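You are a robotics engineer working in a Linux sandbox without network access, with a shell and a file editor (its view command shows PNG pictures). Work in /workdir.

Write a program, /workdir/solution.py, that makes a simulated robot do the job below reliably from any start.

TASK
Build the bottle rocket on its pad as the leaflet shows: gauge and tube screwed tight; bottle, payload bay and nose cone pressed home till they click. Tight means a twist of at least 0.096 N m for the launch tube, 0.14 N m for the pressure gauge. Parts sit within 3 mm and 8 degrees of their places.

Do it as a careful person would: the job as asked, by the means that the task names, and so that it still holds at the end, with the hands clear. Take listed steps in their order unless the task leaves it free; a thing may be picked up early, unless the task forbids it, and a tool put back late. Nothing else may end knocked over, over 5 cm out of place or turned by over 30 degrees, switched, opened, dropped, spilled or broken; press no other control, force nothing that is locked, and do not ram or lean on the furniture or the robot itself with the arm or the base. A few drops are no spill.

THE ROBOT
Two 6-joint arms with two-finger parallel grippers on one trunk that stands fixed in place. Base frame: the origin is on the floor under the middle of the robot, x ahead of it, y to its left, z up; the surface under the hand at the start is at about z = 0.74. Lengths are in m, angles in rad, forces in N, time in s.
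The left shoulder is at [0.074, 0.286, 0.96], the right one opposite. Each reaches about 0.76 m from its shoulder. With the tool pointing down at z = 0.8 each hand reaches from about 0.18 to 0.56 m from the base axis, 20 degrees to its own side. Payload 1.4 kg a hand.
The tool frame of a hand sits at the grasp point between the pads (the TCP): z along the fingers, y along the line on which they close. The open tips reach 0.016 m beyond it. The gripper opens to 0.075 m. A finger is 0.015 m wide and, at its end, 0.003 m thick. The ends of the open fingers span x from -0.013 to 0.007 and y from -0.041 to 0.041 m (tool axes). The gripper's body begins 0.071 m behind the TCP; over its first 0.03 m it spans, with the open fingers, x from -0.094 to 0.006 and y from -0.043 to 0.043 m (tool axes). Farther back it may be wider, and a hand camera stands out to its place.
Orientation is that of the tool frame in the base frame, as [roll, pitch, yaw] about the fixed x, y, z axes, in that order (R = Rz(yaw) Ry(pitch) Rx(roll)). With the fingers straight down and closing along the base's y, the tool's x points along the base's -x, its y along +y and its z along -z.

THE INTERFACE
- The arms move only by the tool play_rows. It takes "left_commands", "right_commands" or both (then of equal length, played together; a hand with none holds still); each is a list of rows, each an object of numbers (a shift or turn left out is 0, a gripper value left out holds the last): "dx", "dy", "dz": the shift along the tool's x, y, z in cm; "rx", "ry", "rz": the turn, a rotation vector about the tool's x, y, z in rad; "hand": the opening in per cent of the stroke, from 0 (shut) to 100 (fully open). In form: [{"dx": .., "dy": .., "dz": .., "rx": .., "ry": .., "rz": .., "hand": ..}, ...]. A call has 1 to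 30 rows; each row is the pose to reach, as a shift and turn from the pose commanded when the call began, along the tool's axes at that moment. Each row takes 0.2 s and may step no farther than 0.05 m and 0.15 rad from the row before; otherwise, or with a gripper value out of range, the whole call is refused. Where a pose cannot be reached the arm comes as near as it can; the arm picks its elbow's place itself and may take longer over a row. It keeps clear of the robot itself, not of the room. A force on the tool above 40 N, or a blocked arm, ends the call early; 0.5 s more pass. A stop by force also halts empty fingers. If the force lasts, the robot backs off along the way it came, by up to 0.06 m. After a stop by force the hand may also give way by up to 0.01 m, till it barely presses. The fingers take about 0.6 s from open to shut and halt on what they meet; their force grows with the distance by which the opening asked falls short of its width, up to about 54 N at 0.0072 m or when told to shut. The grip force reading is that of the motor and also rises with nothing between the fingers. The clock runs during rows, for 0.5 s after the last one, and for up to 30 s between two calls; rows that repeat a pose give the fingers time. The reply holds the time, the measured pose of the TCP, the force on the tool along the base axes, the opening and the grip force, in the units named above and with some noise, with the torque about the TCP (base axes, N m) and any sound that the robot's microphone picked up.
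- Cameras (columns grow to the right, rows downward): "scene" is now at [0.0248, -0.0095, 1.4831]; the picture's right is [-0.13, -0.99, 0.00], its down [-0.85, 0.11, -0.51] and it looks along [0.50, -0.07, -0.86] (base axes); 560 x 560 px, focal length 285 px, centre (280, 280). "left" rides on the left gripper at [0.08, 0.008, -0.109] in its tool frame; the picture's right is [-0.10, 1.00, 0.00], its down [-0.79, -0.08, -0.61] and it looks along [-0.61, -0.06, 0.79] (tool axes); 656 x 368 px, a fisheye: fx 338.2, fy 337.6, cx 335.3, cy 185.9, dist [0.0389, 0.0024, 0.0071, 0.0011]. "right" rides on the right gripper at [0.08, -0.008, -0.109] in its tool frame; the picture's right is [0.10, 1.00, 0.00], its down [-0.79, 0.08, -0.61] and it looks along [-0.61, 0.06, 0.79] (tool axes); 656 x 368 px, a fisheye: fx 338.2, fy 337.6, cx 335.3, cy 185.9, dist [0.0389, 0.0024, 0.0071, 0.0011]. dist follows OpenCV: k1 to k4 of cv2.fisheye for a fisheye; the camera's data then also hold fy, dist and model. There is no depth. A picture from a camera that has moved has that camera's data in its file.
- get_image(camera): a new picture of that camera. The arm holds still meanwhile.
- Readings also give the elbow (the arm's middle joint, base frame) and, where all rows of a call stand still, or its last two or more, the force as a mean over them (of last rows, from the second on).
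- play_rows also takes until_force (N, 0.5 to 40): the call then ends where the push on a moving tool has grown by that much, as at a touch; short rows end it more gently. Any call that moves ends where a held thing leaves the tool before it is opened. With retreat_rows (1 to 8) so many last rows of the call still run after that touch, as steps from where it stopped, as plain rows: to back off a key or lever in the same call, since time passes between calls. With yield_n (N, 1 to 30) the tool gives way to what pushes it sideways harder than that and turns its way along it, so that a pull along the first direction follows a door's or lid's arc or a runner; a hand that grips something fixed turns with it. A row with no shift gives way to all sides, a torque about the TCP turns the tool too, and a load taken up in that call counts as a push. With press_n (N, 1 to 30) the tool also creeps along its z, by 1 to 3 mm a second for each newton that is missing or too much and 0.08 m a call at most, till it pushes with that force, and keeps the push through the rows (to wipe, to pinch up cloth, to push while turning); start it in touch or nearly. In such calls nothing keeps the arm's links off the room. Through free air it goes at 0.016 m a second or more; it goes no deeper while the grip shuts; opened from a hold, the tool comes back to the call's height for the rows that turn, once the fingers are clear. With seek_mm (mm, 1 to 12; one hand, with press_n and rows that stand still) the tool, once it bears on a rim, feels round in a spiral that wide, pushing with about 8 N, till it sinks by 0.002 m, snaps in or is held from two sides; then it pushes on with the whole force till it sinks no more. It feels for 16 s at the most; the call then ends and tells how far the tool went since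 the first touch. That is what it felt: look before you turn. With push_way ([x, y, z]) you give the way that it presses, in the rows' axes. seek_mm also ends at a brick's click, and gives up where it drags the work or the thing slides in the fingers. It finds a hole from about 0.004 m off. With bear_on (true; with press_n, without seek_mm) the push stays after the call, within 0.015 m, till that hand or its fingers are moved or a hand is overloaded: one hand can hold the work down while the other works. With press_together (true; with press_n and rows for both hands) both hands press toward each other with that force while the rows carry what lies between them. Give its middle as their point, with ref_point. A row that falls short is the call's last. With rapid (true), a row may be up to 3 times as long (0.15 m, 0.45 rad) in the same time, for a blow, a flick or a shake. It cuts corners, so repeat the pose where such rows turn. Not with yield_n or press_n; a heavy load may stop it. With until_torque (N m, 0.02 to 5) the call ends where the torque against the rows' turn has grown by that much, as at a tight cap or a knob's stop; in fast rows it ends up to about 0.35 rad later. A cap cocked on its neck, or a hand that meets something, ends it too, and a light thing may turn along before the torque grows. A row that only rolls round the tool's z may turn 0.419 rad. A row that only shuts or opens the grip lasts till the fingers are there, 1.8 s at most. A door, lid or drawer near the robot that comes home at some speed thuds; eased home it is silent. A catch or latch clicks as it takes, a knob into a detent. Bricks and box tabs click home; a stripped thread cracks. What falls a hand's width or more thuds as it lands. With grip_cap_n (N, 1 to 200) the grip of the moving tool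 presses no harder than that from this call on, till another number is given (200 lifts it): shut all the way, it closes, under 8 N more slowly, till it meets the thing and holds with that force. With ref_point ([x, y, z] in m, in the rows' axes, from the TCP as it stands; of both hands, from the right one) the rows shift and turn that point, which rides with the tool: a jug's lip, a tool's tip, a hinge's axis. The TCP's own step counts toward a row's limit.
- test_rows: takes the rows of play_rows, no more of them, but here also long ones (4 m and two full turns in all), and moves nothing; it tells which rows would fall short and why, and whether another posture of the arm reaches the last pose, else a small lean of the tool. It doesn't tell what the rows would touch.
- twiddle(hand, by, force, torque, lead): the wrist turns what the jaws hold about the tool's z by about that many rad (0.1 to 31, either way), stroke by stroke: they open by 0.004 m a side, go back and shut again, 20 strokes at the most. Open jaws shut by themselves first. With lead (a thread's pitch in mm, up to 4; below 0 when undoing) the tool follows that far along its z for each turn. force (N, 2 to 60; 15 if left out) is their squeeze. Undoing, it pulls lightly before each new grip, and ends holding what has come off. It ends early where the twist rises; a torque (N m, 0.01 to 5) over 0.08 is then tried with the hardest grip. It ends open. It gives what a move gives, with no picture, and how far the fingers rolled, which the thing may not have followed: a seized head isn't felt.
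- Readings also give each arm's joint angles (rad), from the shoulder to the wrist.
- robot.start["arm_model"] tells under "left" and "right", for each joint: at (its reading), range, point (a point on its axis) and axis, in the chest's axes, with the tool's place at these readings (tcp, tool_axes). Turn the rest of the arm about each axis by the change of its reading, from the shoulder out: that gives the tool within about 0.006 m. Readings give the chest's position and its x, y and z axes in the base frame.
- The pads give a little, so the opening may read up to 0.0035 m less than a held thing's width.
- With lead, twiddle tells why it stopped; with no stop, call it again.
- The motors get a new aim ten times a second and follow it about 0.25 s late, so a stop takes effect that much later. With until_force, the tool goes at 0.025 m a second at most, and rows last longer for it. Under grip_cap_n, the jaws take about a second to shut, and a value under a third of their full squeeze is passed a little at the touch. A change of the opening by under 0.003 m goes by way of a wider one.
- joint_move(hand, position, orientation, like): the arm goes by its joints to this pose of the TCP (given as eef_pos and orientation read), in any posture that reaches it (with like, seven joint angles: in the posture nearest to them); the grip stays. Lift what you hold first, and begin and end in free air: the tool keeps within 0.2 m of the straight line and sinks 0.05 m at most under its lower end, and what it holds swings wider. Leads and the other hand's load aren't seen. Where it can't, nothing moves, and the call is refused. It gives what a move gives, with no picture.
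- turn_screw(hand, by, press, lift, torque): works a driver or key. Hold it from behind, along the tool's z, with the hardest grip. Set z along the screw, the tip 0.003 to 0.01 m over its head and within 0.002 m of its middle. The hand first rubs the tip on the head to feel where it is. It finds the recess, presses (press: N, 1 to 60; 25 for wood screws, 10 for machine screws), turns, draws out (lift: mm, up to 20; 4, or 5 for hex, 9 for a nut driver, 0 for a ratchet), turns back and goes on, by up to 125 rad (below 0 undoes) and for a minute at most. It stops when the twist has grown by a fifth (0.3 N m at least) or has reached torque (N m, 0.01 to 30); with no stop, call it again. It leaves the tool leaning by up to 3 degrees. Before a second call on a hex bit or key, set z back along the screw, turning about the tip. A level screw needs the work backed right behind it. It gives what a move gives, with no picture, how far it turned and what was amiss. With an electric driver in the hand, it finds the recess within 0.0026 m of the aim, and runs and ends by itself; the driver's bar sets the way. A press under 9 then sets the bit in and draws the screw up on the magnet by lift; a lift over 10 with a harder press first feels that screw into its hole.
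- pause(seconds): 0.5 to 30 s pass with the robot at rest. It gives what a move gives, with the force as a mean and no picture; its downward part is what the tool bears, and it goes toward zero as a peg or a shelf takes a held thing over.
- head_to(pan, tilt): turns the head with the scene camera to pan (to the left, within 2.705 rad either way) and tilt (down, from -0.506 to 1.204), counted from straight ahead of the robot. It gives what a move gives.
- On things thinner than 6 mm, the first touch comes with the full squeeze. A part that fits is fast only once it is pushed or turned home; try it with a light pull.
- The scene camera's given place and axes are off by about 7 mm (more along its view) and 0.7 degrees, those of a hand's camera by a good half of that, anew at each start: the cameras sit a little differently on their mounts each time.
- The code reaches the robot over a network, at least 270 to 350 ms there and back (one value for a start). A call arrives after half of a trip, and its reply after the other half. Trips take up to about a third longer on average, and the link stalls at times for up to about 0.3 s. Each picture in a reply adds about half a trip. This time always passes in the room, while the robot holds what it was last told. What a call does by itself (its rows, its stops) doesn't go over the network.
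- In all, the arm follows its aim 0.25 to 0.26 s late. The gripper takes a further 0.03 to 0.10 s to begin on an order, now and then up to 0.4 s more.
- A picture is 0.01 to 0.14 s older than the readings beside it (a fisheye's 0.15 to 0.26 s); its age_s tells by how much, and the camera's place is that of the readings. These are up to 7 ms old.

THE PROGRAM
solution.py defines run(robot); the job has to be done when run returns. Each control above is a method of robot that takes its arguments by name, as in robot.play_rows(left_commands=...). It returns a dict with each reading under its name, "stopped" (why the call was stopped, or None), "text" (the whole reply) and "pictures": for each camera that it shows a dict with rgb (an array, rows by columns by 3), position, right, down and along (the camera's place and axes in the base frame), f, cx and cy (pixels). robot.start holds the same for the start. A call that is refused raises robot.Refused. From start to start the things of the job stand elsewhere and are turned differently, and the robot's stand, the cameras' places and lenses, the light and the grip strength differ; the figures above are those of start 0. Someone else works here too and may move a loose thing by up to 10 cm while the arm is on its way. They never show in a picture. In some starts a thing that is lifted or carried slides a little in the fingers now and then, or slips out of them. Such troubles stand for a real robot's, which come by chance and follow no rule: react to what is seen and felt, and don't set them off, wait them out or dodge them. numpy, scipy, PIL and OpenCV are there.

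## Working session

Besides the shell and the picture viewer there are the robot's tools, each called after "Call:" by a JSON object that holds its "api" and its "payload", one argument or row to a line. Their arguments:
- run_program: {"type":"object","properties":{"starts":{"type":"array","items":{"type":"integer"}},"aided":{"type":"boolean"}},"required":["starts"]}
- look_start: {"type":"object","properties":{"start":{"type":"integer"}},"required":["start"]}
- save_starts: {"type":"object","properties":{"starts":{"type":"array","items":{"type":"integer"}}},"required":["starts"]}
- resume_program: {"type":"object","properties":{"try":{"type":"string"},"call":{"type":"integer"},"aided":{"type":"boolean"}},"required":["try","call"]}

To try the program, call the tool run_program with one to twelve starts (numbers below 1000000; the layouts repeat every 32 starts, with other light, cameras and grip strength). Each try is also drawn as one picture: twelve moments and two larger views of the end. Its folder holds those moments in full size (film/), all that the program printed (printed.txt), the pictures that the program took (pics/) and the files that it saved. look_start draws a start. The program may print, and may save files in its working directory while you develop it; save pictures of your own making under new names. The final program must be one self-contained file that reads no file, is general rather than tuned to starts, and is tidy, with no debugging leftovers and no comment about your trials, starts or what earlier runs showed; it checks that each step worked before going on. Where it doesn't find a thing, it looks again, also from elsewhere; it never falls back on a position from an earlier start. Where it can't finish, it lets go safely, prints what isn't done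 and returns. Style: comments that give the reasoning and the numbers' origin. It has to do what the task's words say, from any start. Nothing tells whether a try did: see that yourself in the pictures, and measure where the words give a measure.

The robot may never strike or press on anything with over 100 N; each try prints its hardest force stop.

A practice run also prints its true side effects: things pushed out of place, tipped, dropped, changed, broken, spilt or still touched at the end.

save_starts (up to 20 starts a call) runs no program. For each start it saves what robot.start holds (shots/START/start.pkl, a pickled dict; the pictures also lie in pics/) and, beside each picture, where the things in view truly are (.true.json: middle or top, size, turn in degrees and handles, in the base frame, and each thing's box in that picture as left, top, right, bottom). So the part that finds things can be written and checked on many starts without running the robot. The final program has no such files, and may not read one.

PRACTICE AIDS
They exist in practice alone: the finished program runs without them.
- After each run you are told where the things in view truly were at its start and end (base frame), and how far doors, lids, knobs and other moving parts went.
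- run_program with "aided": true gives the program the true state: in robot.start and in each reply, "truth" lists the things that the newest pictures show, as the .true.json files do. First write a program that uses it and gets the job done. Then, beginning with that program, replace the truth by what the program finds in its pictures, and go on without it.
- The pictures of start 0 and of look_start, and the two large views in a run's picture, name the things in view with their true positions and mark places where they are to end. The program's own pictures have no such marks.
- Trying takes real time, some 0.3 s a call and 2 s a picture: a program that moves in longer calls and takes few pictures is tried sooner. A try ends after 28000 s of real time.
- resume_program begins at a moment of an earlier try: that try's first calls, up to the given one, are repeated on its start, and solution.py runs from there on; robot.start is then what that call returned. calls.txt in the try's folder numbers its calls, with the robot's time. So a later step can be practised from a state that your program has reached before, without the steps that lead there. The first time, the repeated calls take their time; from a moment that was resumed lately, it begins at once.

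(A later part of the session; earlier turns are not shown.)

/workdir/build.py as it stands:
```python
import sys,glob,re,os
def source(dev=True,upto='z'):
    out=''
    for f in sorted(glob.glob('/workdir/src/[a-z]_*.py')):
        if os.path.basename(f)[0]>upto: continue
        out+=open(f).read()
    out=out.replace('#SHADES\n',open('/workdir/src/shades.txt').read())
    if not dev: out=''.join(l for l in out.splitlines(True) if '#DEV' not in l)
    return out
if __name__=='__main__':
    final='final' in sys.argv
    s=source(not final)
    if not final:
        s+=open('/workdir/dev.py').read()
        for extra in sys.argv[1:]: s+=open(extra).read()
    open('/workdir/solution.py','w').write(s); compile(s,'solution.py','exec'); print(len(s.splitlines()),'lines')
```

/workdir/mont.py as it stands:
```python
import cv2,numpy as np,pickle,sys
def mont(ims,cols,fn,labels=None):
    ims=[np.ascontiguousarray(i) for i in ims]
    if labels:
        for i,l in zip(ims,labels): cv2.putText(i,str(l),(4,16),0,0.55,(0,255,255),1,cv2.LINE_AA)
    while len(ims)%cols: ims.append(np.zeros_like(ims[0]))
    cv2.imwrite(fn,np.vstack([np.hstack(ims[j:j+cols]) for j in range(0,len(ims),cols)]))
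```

```bash
cd /workdir && awk -F'[][]' '$2>=329 && $2<=436' runs/032_start39/log.txt | grep -v "look" | cut -c1-60 | awk '{printf "%s%s", $0, (NR%3? " | ":"\n")}' | sed 's/\[\([0-9]*\)\]   to/\1/g' | cut -c1-200; echo; echo; awk -F'[][]' '$2>=600 && $2<=712' runs/032_start33/log.txt | cut -c1-125
```

```text
329 32.7 h 32.1 off [0.8 0.3] [-0.1  0.   0.2] F [0.4 | 330 32.4 h 30.1 off [-1.2 -0.8] [-0.  -0.  -0.1] F [- | 331 32.1 h 29.9 off [-0.6  0.5] [-0.1 -0.  -0.1] F [-
[331] aligned collar in 5 aside [ 0.1 -1.3  0. ] miss 0.8 h  | 332 29.1 h 28.0 off [-0.1 -1.3] [-0.1 -0.2 -0.3] F [  | 333 26.1 h 26.9 off [-0.3 -0.1] [-0.  -0.1 -0.1] F [-
334 23.1 h 26.3 off [0.6 0.2] [ 0.1 -0.1 -0.1] F [-1. | 335 20.1 h 25.8 off [ 2.1 -0.2] [-0.  -0.4 -0.1] F [- | 340 33.9 h 27.3 off [-2.5  0.9] [ 0.4  0.5 -0.1] F [-
341 33.6 h 27.1 off [-2.5  0.8] [ 0.3  0.5 -0.2] F [- | 344 33.3 h 29.7 off [ 0.9 -0.8] [-0. -0.  0.] F [0.3  | 345 33.0 h 29.7 off [ 1.2 -0.8] [-0.  -0.   0.1] F [ 
346 32.7 h 29.4 off [ 1.1 -0.9] [ 0.  -0.2  0.1] F [  | 347 32.4 h 27.5 off [-0.6  0.2] [-0.  -0.   0.2] F [  | [347] aligned collar in 5 aside [0.9 1.2 0. ] miss 0.6 h 27.
348 29.4 h 28.1 off [ 1.5 -0.5] [-0.1 -0.4  0.2] F [0 | 349 26.4 h 27.4 off [ 1.6 -0.6] [-0.2 -0.5  0.2] F [- | 354 34.3 h 31.3 off [-0.3  1.9] [ 0.  -0.  -0.1] F [ 
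355 34.0 h 31.2 off [-1.   1.2] [ 0.  -0.  -0.1] F [- | 358 33.7 h 30.2 off [-0.1  1.2] [-0.   0.2  0.1] F [- | 359 33.4 h 30.5 off [-0.6  0.5] [-0.1  0.3  0.1] F [-
[359] aligned collar in 3 aside [-1.8 -0.3  0. ] miss 0.8 h  | 360 30.4 h 27.2 off [-0.1 -0.3] [-0.1  0.3  0.1] F [- | 361 27.4 h 26.1 off [ 1.4 -1.6] [-0.  -0.1  0.1] F [-
362 24.4 h 26.2 off [ 2.  -1.5] [-0.1 -0.3  0.1] F [- | 363 21.4 h 25.8 off [ 3.  -0.9] [-0.3 -0.6  0.1] F [- | 368 35.2 h 29.1 off [-0.7  0.4] [ 0.4  0.5 -0.2] F [ 
369 34.9 h 28.9 off [-0.8  0.1] [ 0.4  0.4 -0.1] F [  | 372 34.6 h 29.0 off [ 0.  -0.1] [-0.   0.1 -0.2] F [  | [372] aligned collar in 2 aside [ 1.7 -1.1  0. ] miss 0.2 h 
373 31.6 h 28.3 off [ 0.1 -0.1] [-0.1  0.  -0.1] F [  | 374 28.6 h 27.8 off [ 0.5 -0.6] [-0.2 -0.2 -0.2] F [- | 375 25.6 h 27.3 off [ 1.  -1.6] [-0.3 -0.6 -0. ] F [-
380 34.1 h 31.3 off [ 0.4 -0.4] [-0.1 -0.2  0.3] F [  | 381 33.8 h 31.6 off [ 0.9 -0.6] [-0.1 -0.2  0.4] F [  | 384 33.5 h 30.1 off [-0.6  0.2] [-0.1 -0.1  0.2] F [-
[384] aligned collar in 2 aside [-0.6  2.1  0. ] miss 0.6 h  | 385 30.5 h 29.2 off [0.4 0.2] [ 0.1 -0.2 -0.1] F [-1. | 386 27.5 h 27.2 off [ 1.1 -0.2] [ 0.  -0.4 -0.1] F [-
387 24.5 h 26.8 off [ 1.2 -0.7] [-0.1 -0.6 -0.2] F [  | 392 34.2 h 30.9 off [-2.1  2.3] [-0.   0.4  0. ] F [- | 393 33.9 h 32.2 off [ 0.4 -0. ] [-0.   0.1  0.1] F [ 
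396 33.6 h 31.2 off [0.7 0.2] [-0.  -0.  -0.3] F [-2. | [396] aligned collar in 2 aside [-1.1 -2.1  0. ] miss 0.8 h  | 397 30.6 h 29.7 off [ 0.2 -1.2] [-0.1 -0.1 -0.2] F [-
398 27.6 h 27.4 off [-0.2 -1.1] [-0.1  0.2 -0.2] F [- | 399 24.6 h 27.3 off [ 0.4 -0.8] [-0.1  0.  -0.1] F [0 | 400 21.6 h 26.7 off [ 1.  -0.9] [-0.2 -0.1 -0.1] F [-
405 33.8 h 32.5 off [-1.4 -1.1] [ 0. -0.  0.] F [0.2  | 406 33.5 h 31.5 off [-0.9 -0.1] [0.  0.  0.1] F [0.   | 409 33.2 h 31.4 off [-0.2  1.1] [ 0.2  0.1 -0.2] F [ 
410 32.9 h 31.6 off [0.3 0.7] [ 0.  0. -0.] F [ 0.  - | 411 32.6 h 31.4 off [ 0.3 -0.6] [-0.  -0.1 -0.1] F [  | [411] aligned collar in 4 aside [2.4 0.9 0. ] miss 0.7 h 31.
412 29.6 h 28.6 off [ 0.7 -0.2] [-0.  -0.1 -0.1] F [  | 413 26.6 h 27.5 off [1.2 0. ] [-0.2 -0.2 -0. ] F [ 3. | 414 23.6 h 26.8 off [ 1.5 -0.6] [-0.4 -0.4 -0.1] F [-
415 20.6 h 26.7 off [ 2.  -1.4] [-0.5 -0.8 -0. ] F [  | 420 34.3 h 27.5 off [-2.8  2.1] [0.7 0.8 0.5] F [ 3.4 | 421 34.0 h 27.8 off [-1.6  1.1] [0.1 0.7 0.2] F [ 0.5
424 33.7 h 29.3 off [ 1.  -0.9] [-0.1  0.  -0. ] F [  | 425 33.4 h 29.0 off [ 0.6 -0.4] [-0.1  0.  -0. ] F [  | [425] aligned collar in 3 aside [-2.5  1.   0. ] miss 0.8 h 
426 30.4 h 27.5 off [-0.1 -0.4] [-0.1 -0.1 -0. ] F [  | 427 27.4 h 27.8 off [ 0.9 -1.2] [-0.4 -0.5 -0.1] F [  | 428 24.4 h 24.1 off [ 1.  -0.6] [-0.4 -0.5 -0. ] F [ 
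429 21.4 h 21.5 off [0.9 0.6] [-0.1 -0.4  0.1] F [-0. | 430 13.4 h 13.6 off [ 1.2 -0.2] [-0.1 -0.3  0. ] F [0 | 431 5.4 h 5.8 off [ 1.1 -0.2] [-0.1 -0.4  0. ] F [ 0.
432 -1.4 h -0.7 off [ 1.5 -0.3] [-0.1 -0.4  0. ] F [  | [433]   press h -0.8 off [ 0.9 -0.4 -0.1 -0.2 -0.6 -0. ] F [ | 


[600] helper worth 2.8 far 0.25
[602] look l | bottle 0.85 e[1.7 6.8 1.6] t0/2 | tube nan e[1.5 5.6 0. ] t0/0
[603] look r | bottle 0.53 e[1.5 6.6 1.6] t0/2 | tube 1.09 e[1.5 5.6 0. ] t0/0
[604]   to 76.7 h 77.3 off [0.2 0.2] [ 0.2 -0.  -0.2] F [-0.6  1.1 -0.5] 
[605]   to 75.6 h 77.1 off [0.3 0.1] [ 0.2 -0.  -0.2] F [ 3.5 -3.6  1.9] 
[606] look l | bottle 0.82 e[1.2 5.9 1. ] t0/2 | tube nan e[1.5 5.6 0. ] t0/0
[607] look r | bottle 0.56 e[1.2 5.9 1. ] t0/2 | tube 1.03 e[1.5 5.6 0. ] t0/0
[608]   to 74.5 h 74.7 off [0.1 0.1] [ 0.1 -0.1 -0.2] F [ 1.7 -0.6  0.9] 
[608] aligned bottle in 2 aside [0. 0. 0.] miss 0.2 h 74.7
[609]   to 72.0 h 73.1 off [0.5 0.4] [-0.  0.  0.] F [ 1.9 -2.6  2.2] 
[610]   to 69.5 h 72.1 off [ 0.7 -0.4] [-0.1 -0.1 -0.1] F [ 2.7 -2.8  3. ] 
[611]   to 67.0 h 71.7 off [ 1.3 -2. ] [-0.3 -0.3 -0.2] F [ 1.7 -0.8  1.9] 
[612]   to 64.5 h 71.5 off [ 2.  -2.3] [-0.7 -0.6 -0.1] F [ 0.4 -1.1  3.2] 
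[615] look l | bottle 0.92 e[1.8 6.6 1.4] t1/1 | tube nan e[1.3 5.9 0. ] t0/0
[616] look r | bottle 0.36 e[1.6 6.5 1.6] t1/1 | tube 1.11 e[ 1.2  5.7 -0. ] t0/0
[617]   to 76.0 h 76.1 off [-3.5  3. ] [ 0.6  0.5 -0.2] F [ 0.5 -1.4  0.9] 
[618]   to 75.4 h 77.0 off [-1.4 -1. ] [-0.1  0.1 -0.3] F [-0.4  2.9  0.3] 
[619] look l | bottle 0.89 e[1.  5.9 1. ] t0/2 | tube nan e[ 1.3  5.7 -0. ] t0/0
[620] look r | bottle 0.59 e[1.  5.9 1.1] t0/2 | tube 0.93 e[ 1.3  5.7 -0. ] t0/0
[621]   to 74.4 h 76.7 off [ 0.2 -0.6] [-0.2  0.   0. ] F [ 1.5 -1.4  0.8] 
[621] aligned bottle in 2 aside [-0.6  0.5  0. ] miss 0.6 h 76.7
[622]   to 70.4 h 71.8 off [-0.2 -0.1] [-0.2  0.   0. ] F [ 0.4 -1.   1. ] 
[623]   to 67.9 h 71.7 off [ 0.2 -0.3] [-0.3 -0.1  0. ] F [ 1.1 -1.6  2.8] 
[624]   to 65.4 h 71.1 off [ 0.7 -1.9] [-0.5 -0.4 -0.2] F [-1.6  2.6 -1.3] 
[625]   to 62.9 h 70.3 off [ 2.6 -3. ] [-0.8 -0.7 -0. ] F [ 1.1 -0.8  2.8] 
[628] look l | bottle 0.87 e[1.5 5.6 0.7] t2/1 | tube nan e[ 1.2  5.5 -0. ] t0/0
[629] look r | bottle 0.49 e[1.3 5.8 0.9] t2/1 | tube 1.16 e[ 1.2  5.6 -0. ] t0/0
[630]   to 76.0 h 76.5 off [-2.7  3.9] [ 0.6  0.6 -0. ] F [ 0.7 -0.5 -0.2] 
[631]   to 75.2 h 77.6 off [0.5 0.8] [-0.   0.1 -0. ] F [ 1.2 -1.9  1.4] 
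[632] look l | bottle 0.93 e[1.9 6.4 0.8] t0/2 | tube nan e[ 1.2  5.7 -0. ] t0/0
[633] look r | bottle 0.55 e[1.8 6.4 1. ] t0/2 | tube 1.05 e[ 1.2  5.7 -0. ] t0/0
[634]   to 73.7 h 77.6 off [ 0.4 -0.2] [-0.1  0.  -0. ] F [-0.7  1.9  0.1] 
[634] aligned bottle in 2 aside [ 0.1 -1.1  0. ] miss 0.4 h 77.6
[635]   to 69.7 h 73.9 off [ 0.6 -0.8] [-0.2 -0.  -0. ] F [1.4 0.1 0.8] 
[636]   to 67.2 h 72.0 off [ 0.1 -0.6] [-0.2 -0.  -0. ] F [ 1.7 -1.4  1.7] 
[637]   to 64.7 h 71.7 off [ 1.2 -1.7] [-0.2 -0.3 -0. ] F [0.3 1.6 0.9] 
[638]   to 62.2 h 71.4 off [ 3.4 -3.9] [-0.7 -0.8 -0.1] F [ 1.  -0.9  3.6] 
[641] look l | bottle 0.87 e[1.7 6.1 1.3] t3/1 | tube nan e[ 1.3  5.6 -0. ] t0/0
[642] look r | bottle 0.55 e[1.4 6.2 1.6] t3/1 | tube 1.13 e[1.2 5.6 0. ] t0/0
[643]   to 76.7 h 77.3 off [-3.8  2.9] [0.6 0.4 0. ] F [ 2.5 -3.1  1.4] 
[644]   to 75.5 h 77.1 off [-2.8  2.1] [0.4 0.3 0.1] F [-1.  -0.2  0.1] 
[645] look l | bottle 0.93 e[0.7 7.  1.4] t0/1 | tube nan e[ 1.2  5.7 -0. ] t0/0
[646] look r | bottle 0.59 e[0.6 7.  1.5] t0/1 | tube 1.08 e[1.2 5.7 0. ] t0/0
[647]   to 74.3 h 77.3 off [ 1.3 -1.1] [-0.  -0.1  0.2] F [-0.9  0.6  0.2] 
[648]   to 73.1 h 76.5 off [ 0.6 -0.9] [ 0.1 -0.1 -0. ] F [ 3.3 -2.4  2.3] 
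[649]   to 72.4 h 73.9 off [0.2 1.1] [0.2 0.1 0.1] F [-0.4 -1.5  0.4] 
[650]   to 72.1 h 73.9 off [0.2 1.1] [0.2 0.1 0.1] F [ 0.4 -0.8  0.5] 
[651]   to 71.8 h 73.9 off [-0.5  0.8] [0.3 0.1 0.1] F [ 0.1 -0.4 -0.3] 
[652]   to 71.5 h 74.2 off [ 0.8 -1.1] [-0.2  0.   0.1] F [ 0.1 -1.4  1.4] 
[652] aligned bottle in 7 aside [0.8 1.  0. ] miss 1.4 h 74.2
[653]   to 69.0 h 72.4 off [ 0.8 -0.9] [-0.2 -0.1  0. ] F [ 0.  -0.5  1.4] 
[654]   to 66.5 h 72.3 off [ 0.6 -2.9] [-0.4 -0.3 -0.1] F [ 2.  -1.7  4.1] 
[655]   to 64.0 h 71.8 off [ 3.5 -3.7] [-0.9 -0.7 -0. ] F [ 1.  -1.9  2.9] 
[658] look l | bottle 0.89 e[1.8 6.4 1.3] t2/0 | tube nan e[ 1.3  5.7 -0. ] t0/0
[659] look r | bottle 0.52 e[1.5 6.4 1.5] t2/0 | tube 1.22 e[1.1 5.6 0.1] t0/0
[660]   to 76.3 h 76.9 off [-3.   4.7] [ 0.6  0.4 -0.2] F [ 3.4 -1.8  1.2] 
[661]   to 75.3 h 76.0 off [-1.7  3.8] [ 0.5  0.4 -0.2] F [-2.3  3.1 -0.9] 
[662] look l | bottle 0.84 e[1.5 6.2 1.2] t0/1 | tube nan e[1.1 5.6 0.1] t0/0
[663] look r | bottle 0.56 e[1.4 6.2 1.3] t0/1 | tube 1.05 e[1.1 5.6 0.1] t0/0
[664]   to 74.7 h 77.7 off [ 2.4 -2.2] [-0.4 -0.2  0. ] F [-1.9  1.6 -1.8] 
[665]   to 73.3 h 75.3 off [ 0.1 -1.1] [-0.1  0.  -0. ] F [ 1.  -0.5  0.3] 
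[666]   to 73.0 h 73.9 off [0.6 0.4] [-0.1  0.1  0.2] F [ 2.  -2.   1.3] 
[666] aligned bottle in 4 aside [-1.5 -0.3  0. ] miss 0.7 h 73.9
[667]   to 70.5 h 72.2 off [-0.1  0. ] [-0.1  0.1  0.2] F [ 2.4 -2.7  1.3] 
[668]   to 68.0 h 71.8 off [-0.5 -0.6] [-0.  -0.   0.1] F [ 0.8 -0.7  1.7] 
[669]   to 65.5 h 71.4 off [ 0.9 -2. ] [-0.2 -0.4 -0. ] F [-1.6  2.9 -0.5] 
[670]   to 63.0 h 71.2 off [ 1.9 -2.8] [-0.6 -0.6  0. ] F [ 1.5 -1.4  2.8] 
[673] look l | bottle 0.87 e[1.7 5.8 1.9] t2/1 | tube nan e[1.3 5.7 0.1] t0/0
[674] look r | bottle 0.55 e[1.6 5.7 1.9] t2/1 | tube 1.20 e[1.1 5.6 0.1] t0/0
[675]   to 76.1 h 76.5 off [-3.9  2.3] [ 0.5  0.4 -0.2] F [ 1.6 -2.5  1.4] 
[676]   to 75.3 h 76.4 off [-1.8  2.3] [0.4 0.2 0. ] F [-0.6  0.   1.5] 
[677] look l | bottle 0.91 e[0.5 7.1 1.5] t0/1 | tube nan e[1.1 5.6 0.1] t0/0
[678] look r | bottle 0.61 e[0.4 7.2 1.5] t0/1 | tube 1.04 e[1.1 5.6 0.1] t0/0
[679]   to 74.1 h 78.3 off [ 2.  -2.2] [-0.2 -0.2 -0.1] F [ 0.6 -0.1  1.3] 
[680]   to 72.5 h 74.2 off [0.3 0.1] [ 0.1  0.  -0. ] F [ 1.4 -1.9  1.7] 
[680] aligned bottle in 3 aside [ 1.4 -0.9  0. ] miss 0.4 h 74.2
[681]   to 70.0 h 72.9 off [ 0.5 -0.2] [ 0. -0. -0.] F [ 0.9 -1.1  2.3] 
[682]   to 67.5 h 72.6 off [ 2.1 -2.2] [-0.3 -0.4 -0. ] F [ 0.7 -0.8  1.5] 
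[683]   to 65.0 h 72.3 off [ 2.1 -2.3] [-0.7 -0.6 -0. ] F [-1.5  1.1 -0.2] 
[686] look l | bottle 0.92 e[1.4 6.8 1.3] t1/0 | tube nan e[1.3 5.7 0.1] t0/0
[687] look r | bottle 0.56 e[1.2 6.7 1.2] t2/0 | tube 1.12 e[1.1 5.6 0.2] t0/0
[688]   to 76.4 h 78.1 off [-2.6  3.1] [ 0.4  0.6 -0.2] F [ 2.5 -3.6  1.3] 
[689]   to 74.9 h 78.4 off [-0.2  0.9] [0.2 0.  0.1] F [-0.4  0.8  0.9] 
[690] look l | bottle 0.87 e[1.  6.4 1.7] t0/2 | tube nan e[1.1 5.6 0.2] t0/0
[691] look r | bottle 0.53 e[1.  6.4 1.8] t0/2 | tube 1.09 e[1.1 5.5 0.2] t0/0
[692]   to 73.1 h 76.8 off [ 0.9 -0. ] [-0.2  0.   0.1] F [ 1.  -2.   1.3] 
[693]   to 72.2 h 75.7 off [-0.3 -0.2] [-0.1  0.  -0. ] F [ 0.8 -0.1  0.9] 
[693] aligned bottle in 3 aside [-0.5  1.8  0. ] miss 0.4 h 75.7
[694]   to 68.2 h 71.7 off [-0.9  0.5] [-0.   0.1 -0. ] F [ 0.1 -0.7  1.5] 
[695]   to 65.7 h 70.4 off [ 0.  -1.1] [-0.1 -0.  -0. ] F [ 1.9 -1.2  2.1] 
[696]   to 63.2 h 67.3 off [ 0.2 -0. ] [-0.1 -0.   0.1] F [-0.6  0.6  0.3] 
[697]   to 60.7 h 64.3 off [0.2 0.2] [-0.1 -0.   0.1] F [ 1.3 -0.3  2. ] 
[698]   to 52.7 h 57.3 off [-0.8 -0.4] [-0.1 -0.  -0. ] F [1.1 1.6 2.2] 
[699]   to 44.7 h 49.1 off [-0.2 -0.3] [-0.1 -0.   0.1] F [-0.1  0.7  0.8] 
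[700]   to 36.7 h 41.5 off [-0.1 -0.2] [-0.1 -0.   0.1] F [-0.9  0.   1.5] 
[701]   to 28.7 h 32.2 off [ 0.1 -0.3] [-0.1 -0.   0.1] F [-0.7  0.6  1.3] 
[702]   to 20.7 h 25.0 off [ 0.2 -0. ] [-0.   0.1  0.1] F [0.1 0.2 0.3] 
[703]   to 12.7 h 17.2 off [ 0.4 -0.9] [-0.2 -0.   0. ] F [-0.5  0.3  0.4] 
[704]   to 4.7 h 8.9 off [ 0.1 -1. ] [-0.2 -0.1  0.1] F [0.4 0.1 1.2] 
[705]   to -3.3 h 0.9 off [ 0.2 -1.3] [-0.2 -0.   0. ] F [-0.6  0.3  1.3] 
[706]   >> heard: snap
[706]   press h -0.5 off [-0.7 -0.9  0.   0.1  0.1 -0.1] F [-1.1  0.5  0.9] snap
[710] look l | bottle 0.74 e[0.9 6.3 1.3] t0/0
[711] look r | bottle 0.69 e[1.2 5.4 0.6] t0/0
[711] home? bottle [0.2 0.7 0.2] lean 0.8 score 0.74
[712] look l | pad nan e[1.6 5.7 0. ] t0/0
```

```bash
cd /workdir && wc -l src/*.py dev.py off.py && ls runs | tail -20 && cat dev.py
```

```text
   141 src/a_base.py
   164 src/b_shape.py
   123 src/c_parts.py
    71 src/d_arm_model.py
   187 src/e_world.py
   249 src/f_view.py
   372 src/g_sight.py
   149 src/h_space.py
   111 src/i_arm.py
   338 src/j_plan.py
   142 src/k_scout.py
   279 src/l_hands.py
   342 src/m_job.py
    88 dev.py
    95 off.py
  2851 total
029_start6
029_start7
029_start8
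030_start12
030_start2
030_start3
030_start4
030_start8
031_start3
031_start4
031_start6
031_start8
032_start32
032_start33
032_start34
032_start37
032_start38
032_start39
032_start42
032_start44


# ------------------------------- development only -------------------------------
import pickle, time, os, sys, traceback
np.set_printoptions(precision=1, suppress=True, linewidth=220)
NAMES={'launch pad':'pad','neck seal':'seal','release collar':'collar','fin can':'can','rocket fin':'fin','ballast weight':'ballast','rolled parachute':'chute','launch tube':'tube','rocket bottle':'bottle','payload bay':'bay','nose cone':'nose','pressure gauge':'gauge','fin holder':'rack','bottle holder':'stand'}
def snapshot(w):
    M=w.state.members; d=[]
    for m in M:
        e={k:v for k,v in m.__dict__.items() if k not in('state','parent','shape','robot','fingers','camera','at','seat')}
        if hasattr(m,'parent'): e['parent']=M.index(m.parent) if m.parent else None
        d.append(e)
    return dict(members=d,P=np.float32(w.state.P),colours={M.index(k):v for k,v in w.table_colours.items()},footprint=w.footprint)
def restore(w,s):
    M=w.state.members; w.state.P=np.float64(s['P']); w.table_colours={M[k]:v for k,v in s['colours'].items()}; w.footprint=s['footprint']
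    if len(s['members'])<len(M): w.state.P=np.pad(w.state.P,(0,6))
    for m,e in zip(M,s['members']):
        m.__dict__.update(e)
        if isinstance(m,Thing) and 'touched' not in e: m.touched=False
        if 'parent' in e: m.parent=None if e['parent'] is None else M[e['parent']]
class Tap:
    def __init__(s,robot,n=0): s.robot=robot; s.start=robot.start; s.Refused=robot.Refused; s.n=n; s.truth=None; s.moves=open('moves.pkl','wb'); s.clock=0
    def __getattr__(s,k):
        def call(**kw):
            if s.n>LIMIT or time.time()-T0>60*MINUTES: raise Enough
            r=getattr(s.robot,k)(**kw); s.n+=1; s.clock=r.get('clock',s.clock)
            if k=='get_image': s.truth=r.get('truth')
            if r.get('stopped') or r.get('heard') or 'out of reach' in r['text']:
                extra=[l for l in r['text'].split('\n') if not l.startswith(('clock','left_','right_','chest','head','truth','left joints','right joints','stops so far'))]
                note('  >>',' '.join(extra)[:230])
            return r
        return call
TAP=None; RESUME=None; STOP=None
BRIEF=[]; LOG=None; LIMIT=1300; T0=time.time(); MINUTES=45
class Enough(BaseException): pass
def note(*a):
    if LOG is None: return
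    s=' '.join(map(str,a)); print(f'[{TAP.n}]',s,file=LOG,flush=True)
    if s.startswith('aligned') and BRIEF: BRIEF[-1]+='+'
    if s.startswith(('===','turn can','askew')): BRIEF.append(f"{TAP.n} {s.replace('=== ','').split(' [')[0]}")
    if s.startswith('TROUBLE'): BRIEF.append(f'{TAP.n} !{s[8:75]}')
_study=World.study
def study(w,picture,camera,focus=(),widely=False):
    if TAP is None: return _study(w,picture,camera,focus,widely)
    pickle.dump(dict(n=TAP.n,world=snapshot(w),pic={k:v for k,v in picture.items() if k!='rgb'},camera=w.state.members.index(camera),focus=[w.state.members.index(t) for t in focus],search=widely,truth=TAP.truth,grip=JOB.grip and JOB.grip.__dict__),LOOKS); LOOKS.flush()
    t=time.process_time(); had=[x for x in w.things if x.found]; v=_study(w,picture,camera,focus,widely); CPU[0]+=time.process_time()-t
    s=f"look {'scene' if camera is w.head_camera else camera.parent.name[0]}"
    for x in w.things:
        if x in focus or x.found!=(x in had):
            s+=f" | {x.kind}{'' if x.found else ' LOST'} {w.scores.get(x,np.nan):.2f}"
            c=[t for t in TAP.truth or [] if NAMES.get(t['name'])==x.kind]
            if c and x.known():
                p=x.middle()+(x.pose()[:3,0]*.01 if x.kind=='pad' else 0); t=min(c,key=lambda t:norm(p-t['centre'])); e=(p-t['centre'])*1e3
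                if x.kind in('pad','rack','stand'): e[2]=0
                s+=f" e{e} t{lean(x.pose())/DEG:.0f}/{t['tilt']}"
    if '|' in s: note(s)
    return v
World.study=study
_play=Arm.play
def play(a,commands,**o):
    r=_play(a,commands,**o)
    if TAP: pickle.dump(dict(n=TAP.n,arm=a.name,rows=len(commands),cmd=commands[-1],read=a.reading,tool=a.tool,q=a.q,lead=a.lead,force=a.force,moment=a.moment,gap=a.gap,opt=o,stopped=a.stopped),TAP.moves); TAP.moves.flush()
    return r
Arm.play=play
def mark(job):
    if TAP: pickle.dump(dict(n=TAP.n,world=snapshot(job.world),grip=job.grip and job.grip.__dict__),MARKS); MARKS.flush(); note('mark')
def done(job,number,kind): return number-5<4-len(job.free_rails()) if kind=='fin' else job.parts[kind].built
def loadall(fn):
    f=open(fn,'rb'); out=[]
    while True:
        try: out.append(pickle.load(f))
        except EOFError: return out
CPU=[0]
def run(robot):
    global TAP,LOOKS,MARKS,JOB,LOG
    LOG=open('log.txt','w')
    LOOKS=open('looks.pkl','wb'); MARKS=open('marks.pkl','wb'); TAP=Tap(robot,RESUME[1] if RESUME else 0); start=robot.start
    if RESUME:
        import glob
        TAP.start=dict(start,pictures=pickle.load(open('/workdir/shots/0/start.pkl','rb'))['pictures'])
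    JOB=job=Job(TAP)
    if RESUME:
        m=[m for m in loadall(f'/workdir/runs/{RESUME[0]}/marks.pkl') if m['n']==RESUME[1]][-1]; restore(job.world,m['world']); job.survey=lambda:None; job.grip=m['grip'] and Grip(**m['grip'])
    try: (STOP or Job.work)(job); job.wind_up()
    except (Trouble,Enough) as e: BRIEF.append('END '+repr(e)); traceback.print_exc(file=LOG)
    except Exception: BRIEF.append(traceback.format_exc()[-500:])
    B=[b for i,b in enumerate(BRIEF) if b.split(' ',1)[-1] not in [x.split(' ',1)[-1] for x in BRIEF[max(0,i-2):i]] or 'fin' in b]
    LOG.flush(); print('; '.join(B)[-1300:],f'| cpu {time.process_time():.0f} real {(time.time()-T0)/60:.0f} min')
```

```bash
cd /workdir && cat src/a_base.py src/b_shape.py src/c_parts.py
```

```text
import contextlib
import dataclasses
import functools
import itertools
import math
import operator
from dataclasses import dataclass

import cv2
import numpy as np
from scipy.sparse.csgraph import dijkstra
from scipy.spatial import ConvexHull
from scipy.spatial.distance import cdist
from scipy.spatial.transform import Rotation

MM = 1e-3
DEG = math.pi / 180
TURN = 2 * math.pi
TABLE = 0.74
UP = np.array([0.0, 0.0, 1.0])


class Trouble(Exception):
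    """A step did not go as planned; it may be tried again."""


# ---------------------------------------------------------------------------
# Rigid motions, as 4 x 4 matrices (most helpers take stacks of them too)
# ---------------------------------------------------------------------------

def frame(p=(0, 0, 0), R=np.eye(3)):
    p = np.asarray(p, float)
    T = np.zeros(np.broadcast_shapes(p.shape[:-1], R.shape[:-2]) + (4, 4))
    T[..., :3, :3], T[..., :3, 3], T[..., 3, 3] = R, p, 1
    return T


def rot(w):
    """The rotation matrix of a rotation vector."""
    x, y, z = w
    a = math.sqrt(x * x + y * y + z * z) + 1e-12
    K = np.array([[0, -z, y], [z, 0, -x], [-y, x, 0]]) / a
    return np.eye(3) + math.sin(a) * K + (1 - math.cos(a)) * K @ K


def rot_about(k, a):
    i, j = (k + 1) % 3, (k + 2) % 3
    R = np.zeros(np.shape(a) + (3, 3))
    R[..., k, k] = 1
    R[..., i, i] = R[..., j, j] = np.cos(a)
    R[..., j, i] = np.sin(a)
    R[..., i, j] = -R[..., j, i]
    return R


rot_x, rot_y, rot_z = (functools.partial(rot_about, k) for k in range(3))


def rotvec(R):
    return Rotation.from_matrix(R[..., :3, :3]).as_rotvec()


def inv(T):
    R = T[..., :3, :3].swapaxes(-1, -2)
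    return frame(-(R @ T[..., :3, 3:])[..., 0], R)


def carry(T, points):
    points = np.asarray(points, float)
    if points.ndim == 1:
        return T[..., :3, :3] @ points + T[..., :3, 3]
    return points @ T[..., :3, :3].swapaxes(-1, -2) + T[..., None, :3, 3]


def nudged(T, d):
    """T shifted by d[:3] and turned about its own origin by d[3:], both in the outer axes."""
    return frame(T[..., :3, 3] + d[:3], rot(d[3:]) @ T[..., :3, :3])


def offset(A, B):
    """The d for which nudged(A, d) is B."""
    return np.r_[B[:3, 3] - A[:3, 3], rotvec(B[:3, :3] @ A[:3, :3].T)]


def shifted(T, d):
    return frame(T[..., :3, 3] + d, T[..., :3, :3])


def spun(T, angle):
    """T turned about its own z."""
    return T @ frame(R=rot_z(angle))


def swung(T, centre, R):
    """T turned by R about a point."""
    return frame(centre - R @ centre, R) @ T


def norm(v):
    return np.sqrt((np.asarray(v) ** 2).sum(-1))


def unit(v):
    return v / (norm(v)[..., None] + 1e-12)


def wrap(a, period=TURN):
    return (a + period / 2) % period - period / 2


def heading(v):
    return np.arctan2(v[..., 1], v[..., 0])


def level(a):
    return np.stack([np.cos(a), np.sin(a), np.zeros_like(a)], -1)


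def lean(T):
    return math.acos(np.clip(T[2, 2], -1, 1))


def onto(a, b):
    """The smallest rotation that takes the direction a to b."""
    axis = np.cross(a, b)
    return rot(unit(axis) * math.atan2(norm(axis), np.dot(a, b)))


def twists(axes, points):
    """Columns (shift of the world's origin, turn) of unit turns about the given lines."""
    return np.hstack([np.cross(points, axes), axes]).T


def pose_twists(origin, axes=np.eye(3)):
    """The twists of three shifts along, and three turns about, the columns of axes."""
    return np.hstack([np.vstack([axes, np.zeros((3, 3))]), twists(axes.T, origin)])


def six(*values):
    """Three lengths in mm and three angles in degrees, in m and rad."""
    return np.array(values) * np.repeat([MM, DEG], 3)


# ---------------------------------------------------------------------------
# Shapes: turned profiles and convex blocks, with their edges and a ray caster
# ---------------------------------------------------------------------------

class Shape:
    """A solid in its own frame. Lengths are given in mm and kept in m."""

    def __init__(self):
        self.paint = []     # the colour of each face
        self.cones = []     # x, y, r0, z0, r1, z1, face
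        self.blocks = []    # planes, faces
        self.marks = []     # points and tangents along the sharp edges
        self.corners = []
        self.bulk = []      # what to keep clear of: middle, half sizes, radius of rounding

    def _face(self, colour):
        self.paint.append(COLOURS.index(colour))
        return len(self.paint) - 1

    def turned(self, colour, profile, at=(0, 0), soft=()):
        """Add a profile of (r, z) or (r, z, colour from here on), turned about an upright axis.

        The corners listed in soft, and those of under 25 degrees, show no edge."""
        x, y = np.array(at) * MM
        rz = np.array([p[:2] for p in profile], float) * MM
        way = unit(np.diff(rz, axis=0))
        for i, (r, z) in enumerate(rz):
            repaint = len(profile[i]) > 2
            colour = profile[i][2] if repaint else colour
            sharp = repaint or i in (0, len(way)) or way[i - 1] @ way[i] < 0.9
            if i < len(way):
                face = self._face(colour) if sharp else face
                self.cones.append([x, y, r, z, *rz[i + 1], face])
            a = np.linspace(0, TURN, 8 * math.ceil(r / (1.3 * MM)), endpoint=False)
            c, s = np.cos(a), np.sin(a)
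            ring = np.c_[x + r * c, y + r * s, z + 0 * a, -s, c, 0 * a]
            self.corners.append(ring[::max(1, len(a) // 16), :3] if r else [[x, y, z]])
            if sharp and i not in soft:
                self.marks.append(ring)
        return self

    def block(self, colour, corners, place=None, edges=True):
        """Add the convex hull of some corners."""
        corners = np.array(corners, float) * MM
        hull = ConvexHull(corners, qhull_options='Qt C-1e-5')
        planes, members = [], []
        for plane, triangle in zip(hull.equations, hull.simplices):
            same = [i for i, p in enumerate(planes) if p[:3] @ plane[:3] > 0.9995]
            if same:
                members[same[0]] |= set(triangle)
            else:
                planes.append(plane)
                members.append(set(triangle))
        planes = np.array(planes)
        if place is not None:
            corners = carry(place, corners)
            planes = planes @ inv(place)
        self.blocks.append((planes, np.array([self._face(colour) for _ in planes])))
        self.corners.append(corners)
        pairs = {tuple(sorted(a & b)) for a, b in itertools.combinations(members, 2)}
        for pair in sorted(p for p in pairs if len(p) == 2 and edges):
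            a, b = corners[list(pair)]
            n = math.ceil(norm(b - a) / MM)
            along = (np.arange(n)[:, None] + 0.5) / n
            self.marks.append(np.hstack([a + along * (b - a), np.tile(unit(b - a), (n, 1))]))
        return self

    def box(self, colour, xs, ys, zs, **more):
        return self.block(colour, list(itertools.product(xs, ys, zs)), **more)

    def solid(self, xs, ys, zs, r=0):
        """Add an upright box, widened all round by r, to what the arms keep clear of."""
        spans = np.array([xs, ys, zs], float) * MM
        self.bulk.append([*spans.mean(1), *np.ptp(spans, axis=1) / 2, r * MM])
        return self

    def post(self, r, z0, z1):
        return self.solid((0, 0), (0, 0), (z0, z1), r)

    def done(self):
        self.paint = np.array(self.paint)
        self.cones = np.array(self.cones).reshape(-1, 7)
        self.marks = np.vstack(self.marks + [np.zeros((0, 6))])
        self.corners = np.vstack(self.corners)
        self.bulk = np.array(self.bulk).reshape(-1, 7)
        self.low, self.high = self.corners.min(0), self.corners.max(0)
        self.centre = (self.low + self.high) / 2
        self.radius = norm(self.corners - self.centre).max() * 1.03
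        skin = [np.zeros((0, 3))]       # points all round the bulk
        for *middle, hx, hy, hz, r in self.bulk:
            rim = r * level(np.arange(10) * TURN / 10) if r else np.array(
                [(a * hx, b * hy, 0) for a in (-1, 0, 1) for b in (-1, 1)])
            skin += [rim + middle + z * UP for z in np.linspace(-hz, hz, 2 + int(hz / 0.015))]
        self.skin = np.vstack(skin)
        return self

    def distance(self, points):
        """From each point to the bulk; below 0 inside it."""
        bulk = self.bulk
        out = abs(points[:, None] - bulk[:, :3]) - bulk[:, 3:6]
        side = norm(np.maximum(out[..., :2], 0)) + np.minimum(out[..., :2].max(-1), 0) - bulk[:, 6]
        top = out[..., 2]
        return (np.hypot(np.maximum(side, 0), np.maximum(top, 0))
                + np.minimum(np.maximum(side, top), 0)).min(1)

    def edges(self, eye):
        """Points and tangents, about 1 mm apart, of all that may show as an edge from eye."""
        out = [self.marks]
        for x, y, r0, z0, r1, z1, _ in self.cones:
            if abs(z1 - z0) < 1.1 * MM:
                continue
            # A cone's outline is the pair of its lines whose tangent plane holds the eye.
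            reach = r0 + (r1 - r0) / (z1 - z0) * (eye[2] - z0)
            away = math.hypot(eye[0] - x, eye[1] - y)
            if abs(reach) >= away:
                continue
            n = math.ceil(math.hypot(r1 - r0, z1 - z0) / MM)
            along = (np.arange(n)[:, None] + 0.5) / n
            for sign in (-1, 1):
                way = level(heading(eye[:2] - [x, y]) + sign * math.acos(reach / away))
                a, b = r0 * way + [x, y, z0], r1 * way + [x, y, z1]
                out.append(np.hstack([a + along * (b - a), np.tile(unit(b - a), (n, 1))]))
        return np.vstack(out)

    def cast(self, eye, rays, R):
        """Which unit rays may meet this shape, how far along they do, and on which face.

        eye is in the shape's frame, the rays are in axes in which the shape is turned by R."""
        to = self.centre - eye
        gap = to @ to - self.radius ** 2
        near = np.flatnonzero(rays @ (R @ to) > (math.sqrt(gap) if gap > 0 else -9))
        if not len(near):
            return near, np.zeros(0), near
        d = rays[near] @ R
        hits, faces = [], []
        with np.errstate(divide='ignore', invalid='ignore'):
            if len(self.cones):
                x, y, r0, z0, r1, z1, ids = self.cones.T
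                dx, dy, dz = d.T[:, :, None]
                ox, oy, oz = eye[0] - x, eye[1] - y, eye[2] - z0
                flat = z1 == z0
                k = (r1 - r0) / (z1 - z0)
                reach = r0 + k * oz
                a = dx * dx + dy * dy - (k * dz) ** 2
                b = ox * dx + oy * dy - reach * k * dz
                root = np.sqrt(b * b - a * (ox * ox + oy * oy - reach * reach))
                for sign in (-1, 1):
                    t = np.where(flat, -oz / dz, (sign * root - b) / a)
                    share = np.where(flat, (np.hypot(ox + t * dx, oy + t * dy) - r0) / (r1 - r0),
                                     (oz + t * dz) / (z1 - z0))
                    hits.append(np.where((t > 0) & (share >= 0) & (share <= 1), t, np.inf))
                    faces.append(np.broadcast_to(ids.astype(int), t.shape))
            for planes, ids in self.blocks:
                slope = d @ planes[:, :3].T
                t = -(planes[:, :3] @ eye + planes[:, 3]) / slope
                enter = np.where(slope < 0, t, -np.inf)
                first, last = enter.max(1), np.where(slope >= 0, t, np.inf).min(1)
                hits.append(np.where((first < last) & (first > 0), first, np.inf)[:, None])
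                faces.append(ids[enter.argmax(1)][:, None])
        hits, faces = np.hstack(hits), np.hstack(faces)
        best = np.arange(len(near)), hits.argmin(1)
        return near, hits[best], faces[best]


# ---------------------------------------------------------------------------
# The things on the table and the robot's own body, as measured from pictures
# ---------------------------------------------------------------------------

# Each part's frame has its origin in the middle of its foot (a fin's: under the back of its
# T-shaped root, x toward the tip). The colour 'any' stands for what is clear or has no one colour.
COLOURS = ['table', 'green', 'red', 'yellow', 'blue', 'orange', 'wood', 'white', 'grey', 'lead',
           'black', 'brass', 'paper', 'hand', 'any']
ANY = COLOURS.index('any')
PAD_TOP = 22 * MM
SOCKET_PLACE, STUD_PLACE = (-0.028, -0.001, PAD_TOP), (0.0835, -0.0365, PAD_TOP)
RACK_SLOTS = [frame([-0.0255, y, 0.006]) for y in (-0.063, -0.021, 0.021, 0.063)]
STAND_HOLE = frame([-0.05, 0, 0.006])
RAILS = [frame(0.03075 * level(k * TURN / 4) + 0.0115 * UP, rot_z(k * TURN / 4)) for k in range(4)]


def ring(colour, inner, outer, height):
    profile = [(inner, 0), (outer, 0), (outer, height), (inner, height), (inner, 0)]
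    return Shape().turned(colour, profile, soft=[4]).post(outer, 0, height)


def can_shape():
    can = Shape().turned('blue', [(19.4, 0), (29.7, 0), (29.7, 63), (27.8, 63), (27.8, 12),
                                  (19.4, 2), (19.4, 0)], soft=[4, 5])
    for k, s in itertools.product(range(4), (-1, 1)):
        place = frame(R=rot_z(k * TURN / 4))
        can.box('blue', (28.5, 38), (s * 5.6, s * 8), (8, 55.8), place=place)
        can.box('blue', (35.1, 37.99), (s * 2.65, s * 6), (8.01, 55.79), place=place)
    return can.post(30, 0, 63).solid((-38, 38), (-8, 8), (8, 56)).solid((-8, 8), (-38, 38), (8, 56))


def fin_shape():
    blade = [(3, 0), (55.1, 0), (55.1, 21.2), (11.9, 64), (3, 64)]
    # The root counts as 7 mm longer than it is, so that fingers on the blade keep well off it.
    fin = Shape().box('red', (0, 4.1), (-5, 5), (0, 64)).solid((0, 11.5), (-5, 5), (0, 64))
    for x, z in (55, 26), (45, 37), (34, 48), (23, 58), (13, 64):
        fin.solid((0, x), (-2, 2), (0, z))
    return fin.block('red', [(x, y, z) for x, z in blade for y in (-2, 2)])


def rack_shape():
    rack = Shape().box('wood', (-42, 42), (-80.5, 80.5), (0, 5.5))
    for slot, s in itertools.product(RACK_SLOTS, (-1, 1)):
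        rack.box('wood', (9, 51), (s * 2.5, s * 7), (-1, 9), place=slot, edges=False)
    return rack.solid((-42, 42), (-81, 81), (0, 6)).solid((-17, 26), (-70, 70), (0, 15))


def leaflet_shape():
    """A card that leans back on a folded foot; x runs along it, y away from its reader."""
    slope = frame(R=rot_x(-0.5))
    sheet = (Shape().box('paper', (-210, 210), (0, 2), (0, 302), place=slope)
             .box('green', (94, 191), (-0.2, 1), (18, 75), place=slope))
    for z in range(0, 260, 20):
        sheet.solid((-215, 215), (0.54 * z - 3, 190), (z, z + 20))
    return sheet


SHAPES = {name: shape.done() for name, shape in dict(
    pad=Shape().box('green', (-113, 113), (-70, 70), (0, 20.5))
    .solid((-113, 113), (-70, 70), (0, 22)).solid((113, 133), (-30, 30), (0, 16)),
    socket=Shape().turned('grey', [(16.1, -1), (16.1, 20), (11.7, 20), (10.2, 18), (10.2, 2),
                                   (0, 2)], soft=[4]).post(16, 0, 20),
    stud=Shape().turned('brass', [(5, -1), (5, 9), (4, 10), (0, 10)], soft=[1]).post(6, 0, 12),
    rack=rack_shape(),
    stand=Shape().box('wood', (-85.5, 85.5), (-32, 32), (0, 22))
    .solid((-86, 86), (-32, 32), (0, 22)),
    leaflet=leaflet_shape(),
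    rocket=Shape().turned('any', [(0, 0), (30, 0), (30, 180), (0, 180)]).post(30, 0, 180).post(80, 50, 100),
    gauge=Shape().turned('brass', [(0, 0), (11.5, 0), (11.5, 13.2, 'black'), (19.7, 13.2),
                                   (19.7, 28), (18, 28, 'white'), (0, 28)])
    .post(12, 0, 13).post(20, 13, 28),
    tube=ring('white', 6.5, 10, 95),
    seal=ring('black', 10.5, 16.5, 7.4),
    collar=Shape().turned('yellow', [(17.3, 0), (29.1, 0), (29.1, 4.4), (23.9, 4.4), (23.9, 46),
                                     (17.3, 46), (17.3, 0)], soft=[6]).post(29, 0, 5).post(24, 0, 46),
    can=can_shape(),
    fin=fin_shape(),
    bottle=Shape().turned('any', [(13, 0), (13, 9.6, 'red'), (13, 15.3, 'any'), (15, 18), (13, 22),
                                  (25, 60), (26, 78.3, 'red'), (26, 87.3, 'any'), (26, 94.8, 'red'),
                                  (26, 103.8, 'any'), (25.5, 132), (18, 139), (0, 139)])
    .post(16, 0, 40).post(26, 40, 139),
    bay=Shape().turned('white', [(0, 22), (26.9, 22), (26.9, 0), (30.2, 0), (30.2, 24), (26.2, 24),
                                 (26.2, 32.6), (23.3, 32.6), (23.3, 24), (0, 24)], soft=[1])
    .post(30, 0, 24).post(26, 0, 33),
    ballast=Shape().turned('lead', [(0, 0), (21.25, 0), (21.25, 18), (14.5, 18, 'black'),
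                                    (14.5, 12.9, 'lead'), (0, 12.9)]).post(21.3, 0, 18),
    chute=Shape().turned('orange', [(0, 0), (10.7, 0), (13.6, 2.9), (13.6, 14.9, 'white'),
                                    (13.6, 19.5, 'orange'), (13.6, 31.1), (10.7, 34), (0, 34)])
    .post(14, 0, 34),
    nose=Shape().turned('red', [(0, 50), (26.7, 30), (26.7, 0), (29.1, 0), (29.2, 20), (29.6, 35),
                                (28.3, 50), (24.5, 62), (17.7, 75), (11, 84), (5.7, 90.5), (0, 93)],
                        soft=[1])
    .post(29.6, 0, 56).post(24, 0, 72).post(15, 0, 87).post(6, 0, 93),
).items()}

# A finger's cross-sections from the tip back: z, x of its front and back, y of its inner and
# outer face at the front, y of its outer face at the back; y counts from where the pads meet.
FINGER = np.array([(15.0, 6.6, -5.7, 0.0, 2.65, 2.65),
                   (-12.1, 6.5, -28.4, 0.65, 7.6, 5.0),
                   (-50.5, 6.7, -64.7, 3.7, 23.3, 9.0),
                   (-60.0, 4.5, -80.0, 4.5, 25.2, 12.0)])


def finger_shape(side):
    finger = Shape()
    rings = [[(front, side * inner, z), (front, side * outer, z), (back, side * inner, z),
              (back, side * thin, z)] for z, front, back, inner, outer, thin in FINGER]
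    for a, b in zip(rings, rings[1:]):
        finger.block('hand', a + b)
    return finger.done()


FINGERS = {side: finger_shape(side) for side in (-1, 1)}
# The gripper's body with its slides, its motor, and the camera on its stalk, in the tool's frame.
PALM = (Shape().box('any', (-94, 8), (-58, 58), (-101, -61))
        .box('any', (-80, -8), (-36, 36), (-200, -101))
        .box('any', (-10, 66), (-12, 12), (-135, -112)).done())
CAMERA_CASE = Shape().box('any', (62, 100), (-24, 24), (-132, -92)).done()
TRUNK = (Shape().box('any', (-80, 160), (-435, 435), (795, 857))
         .solid((-80, 165), (-440, 440), (790, 862)).post(60, 857, 1500).done())
LINK = Shape().turned('any', [(0, -50), (56, -50), (56, 310), (0, 310)]).done()
```

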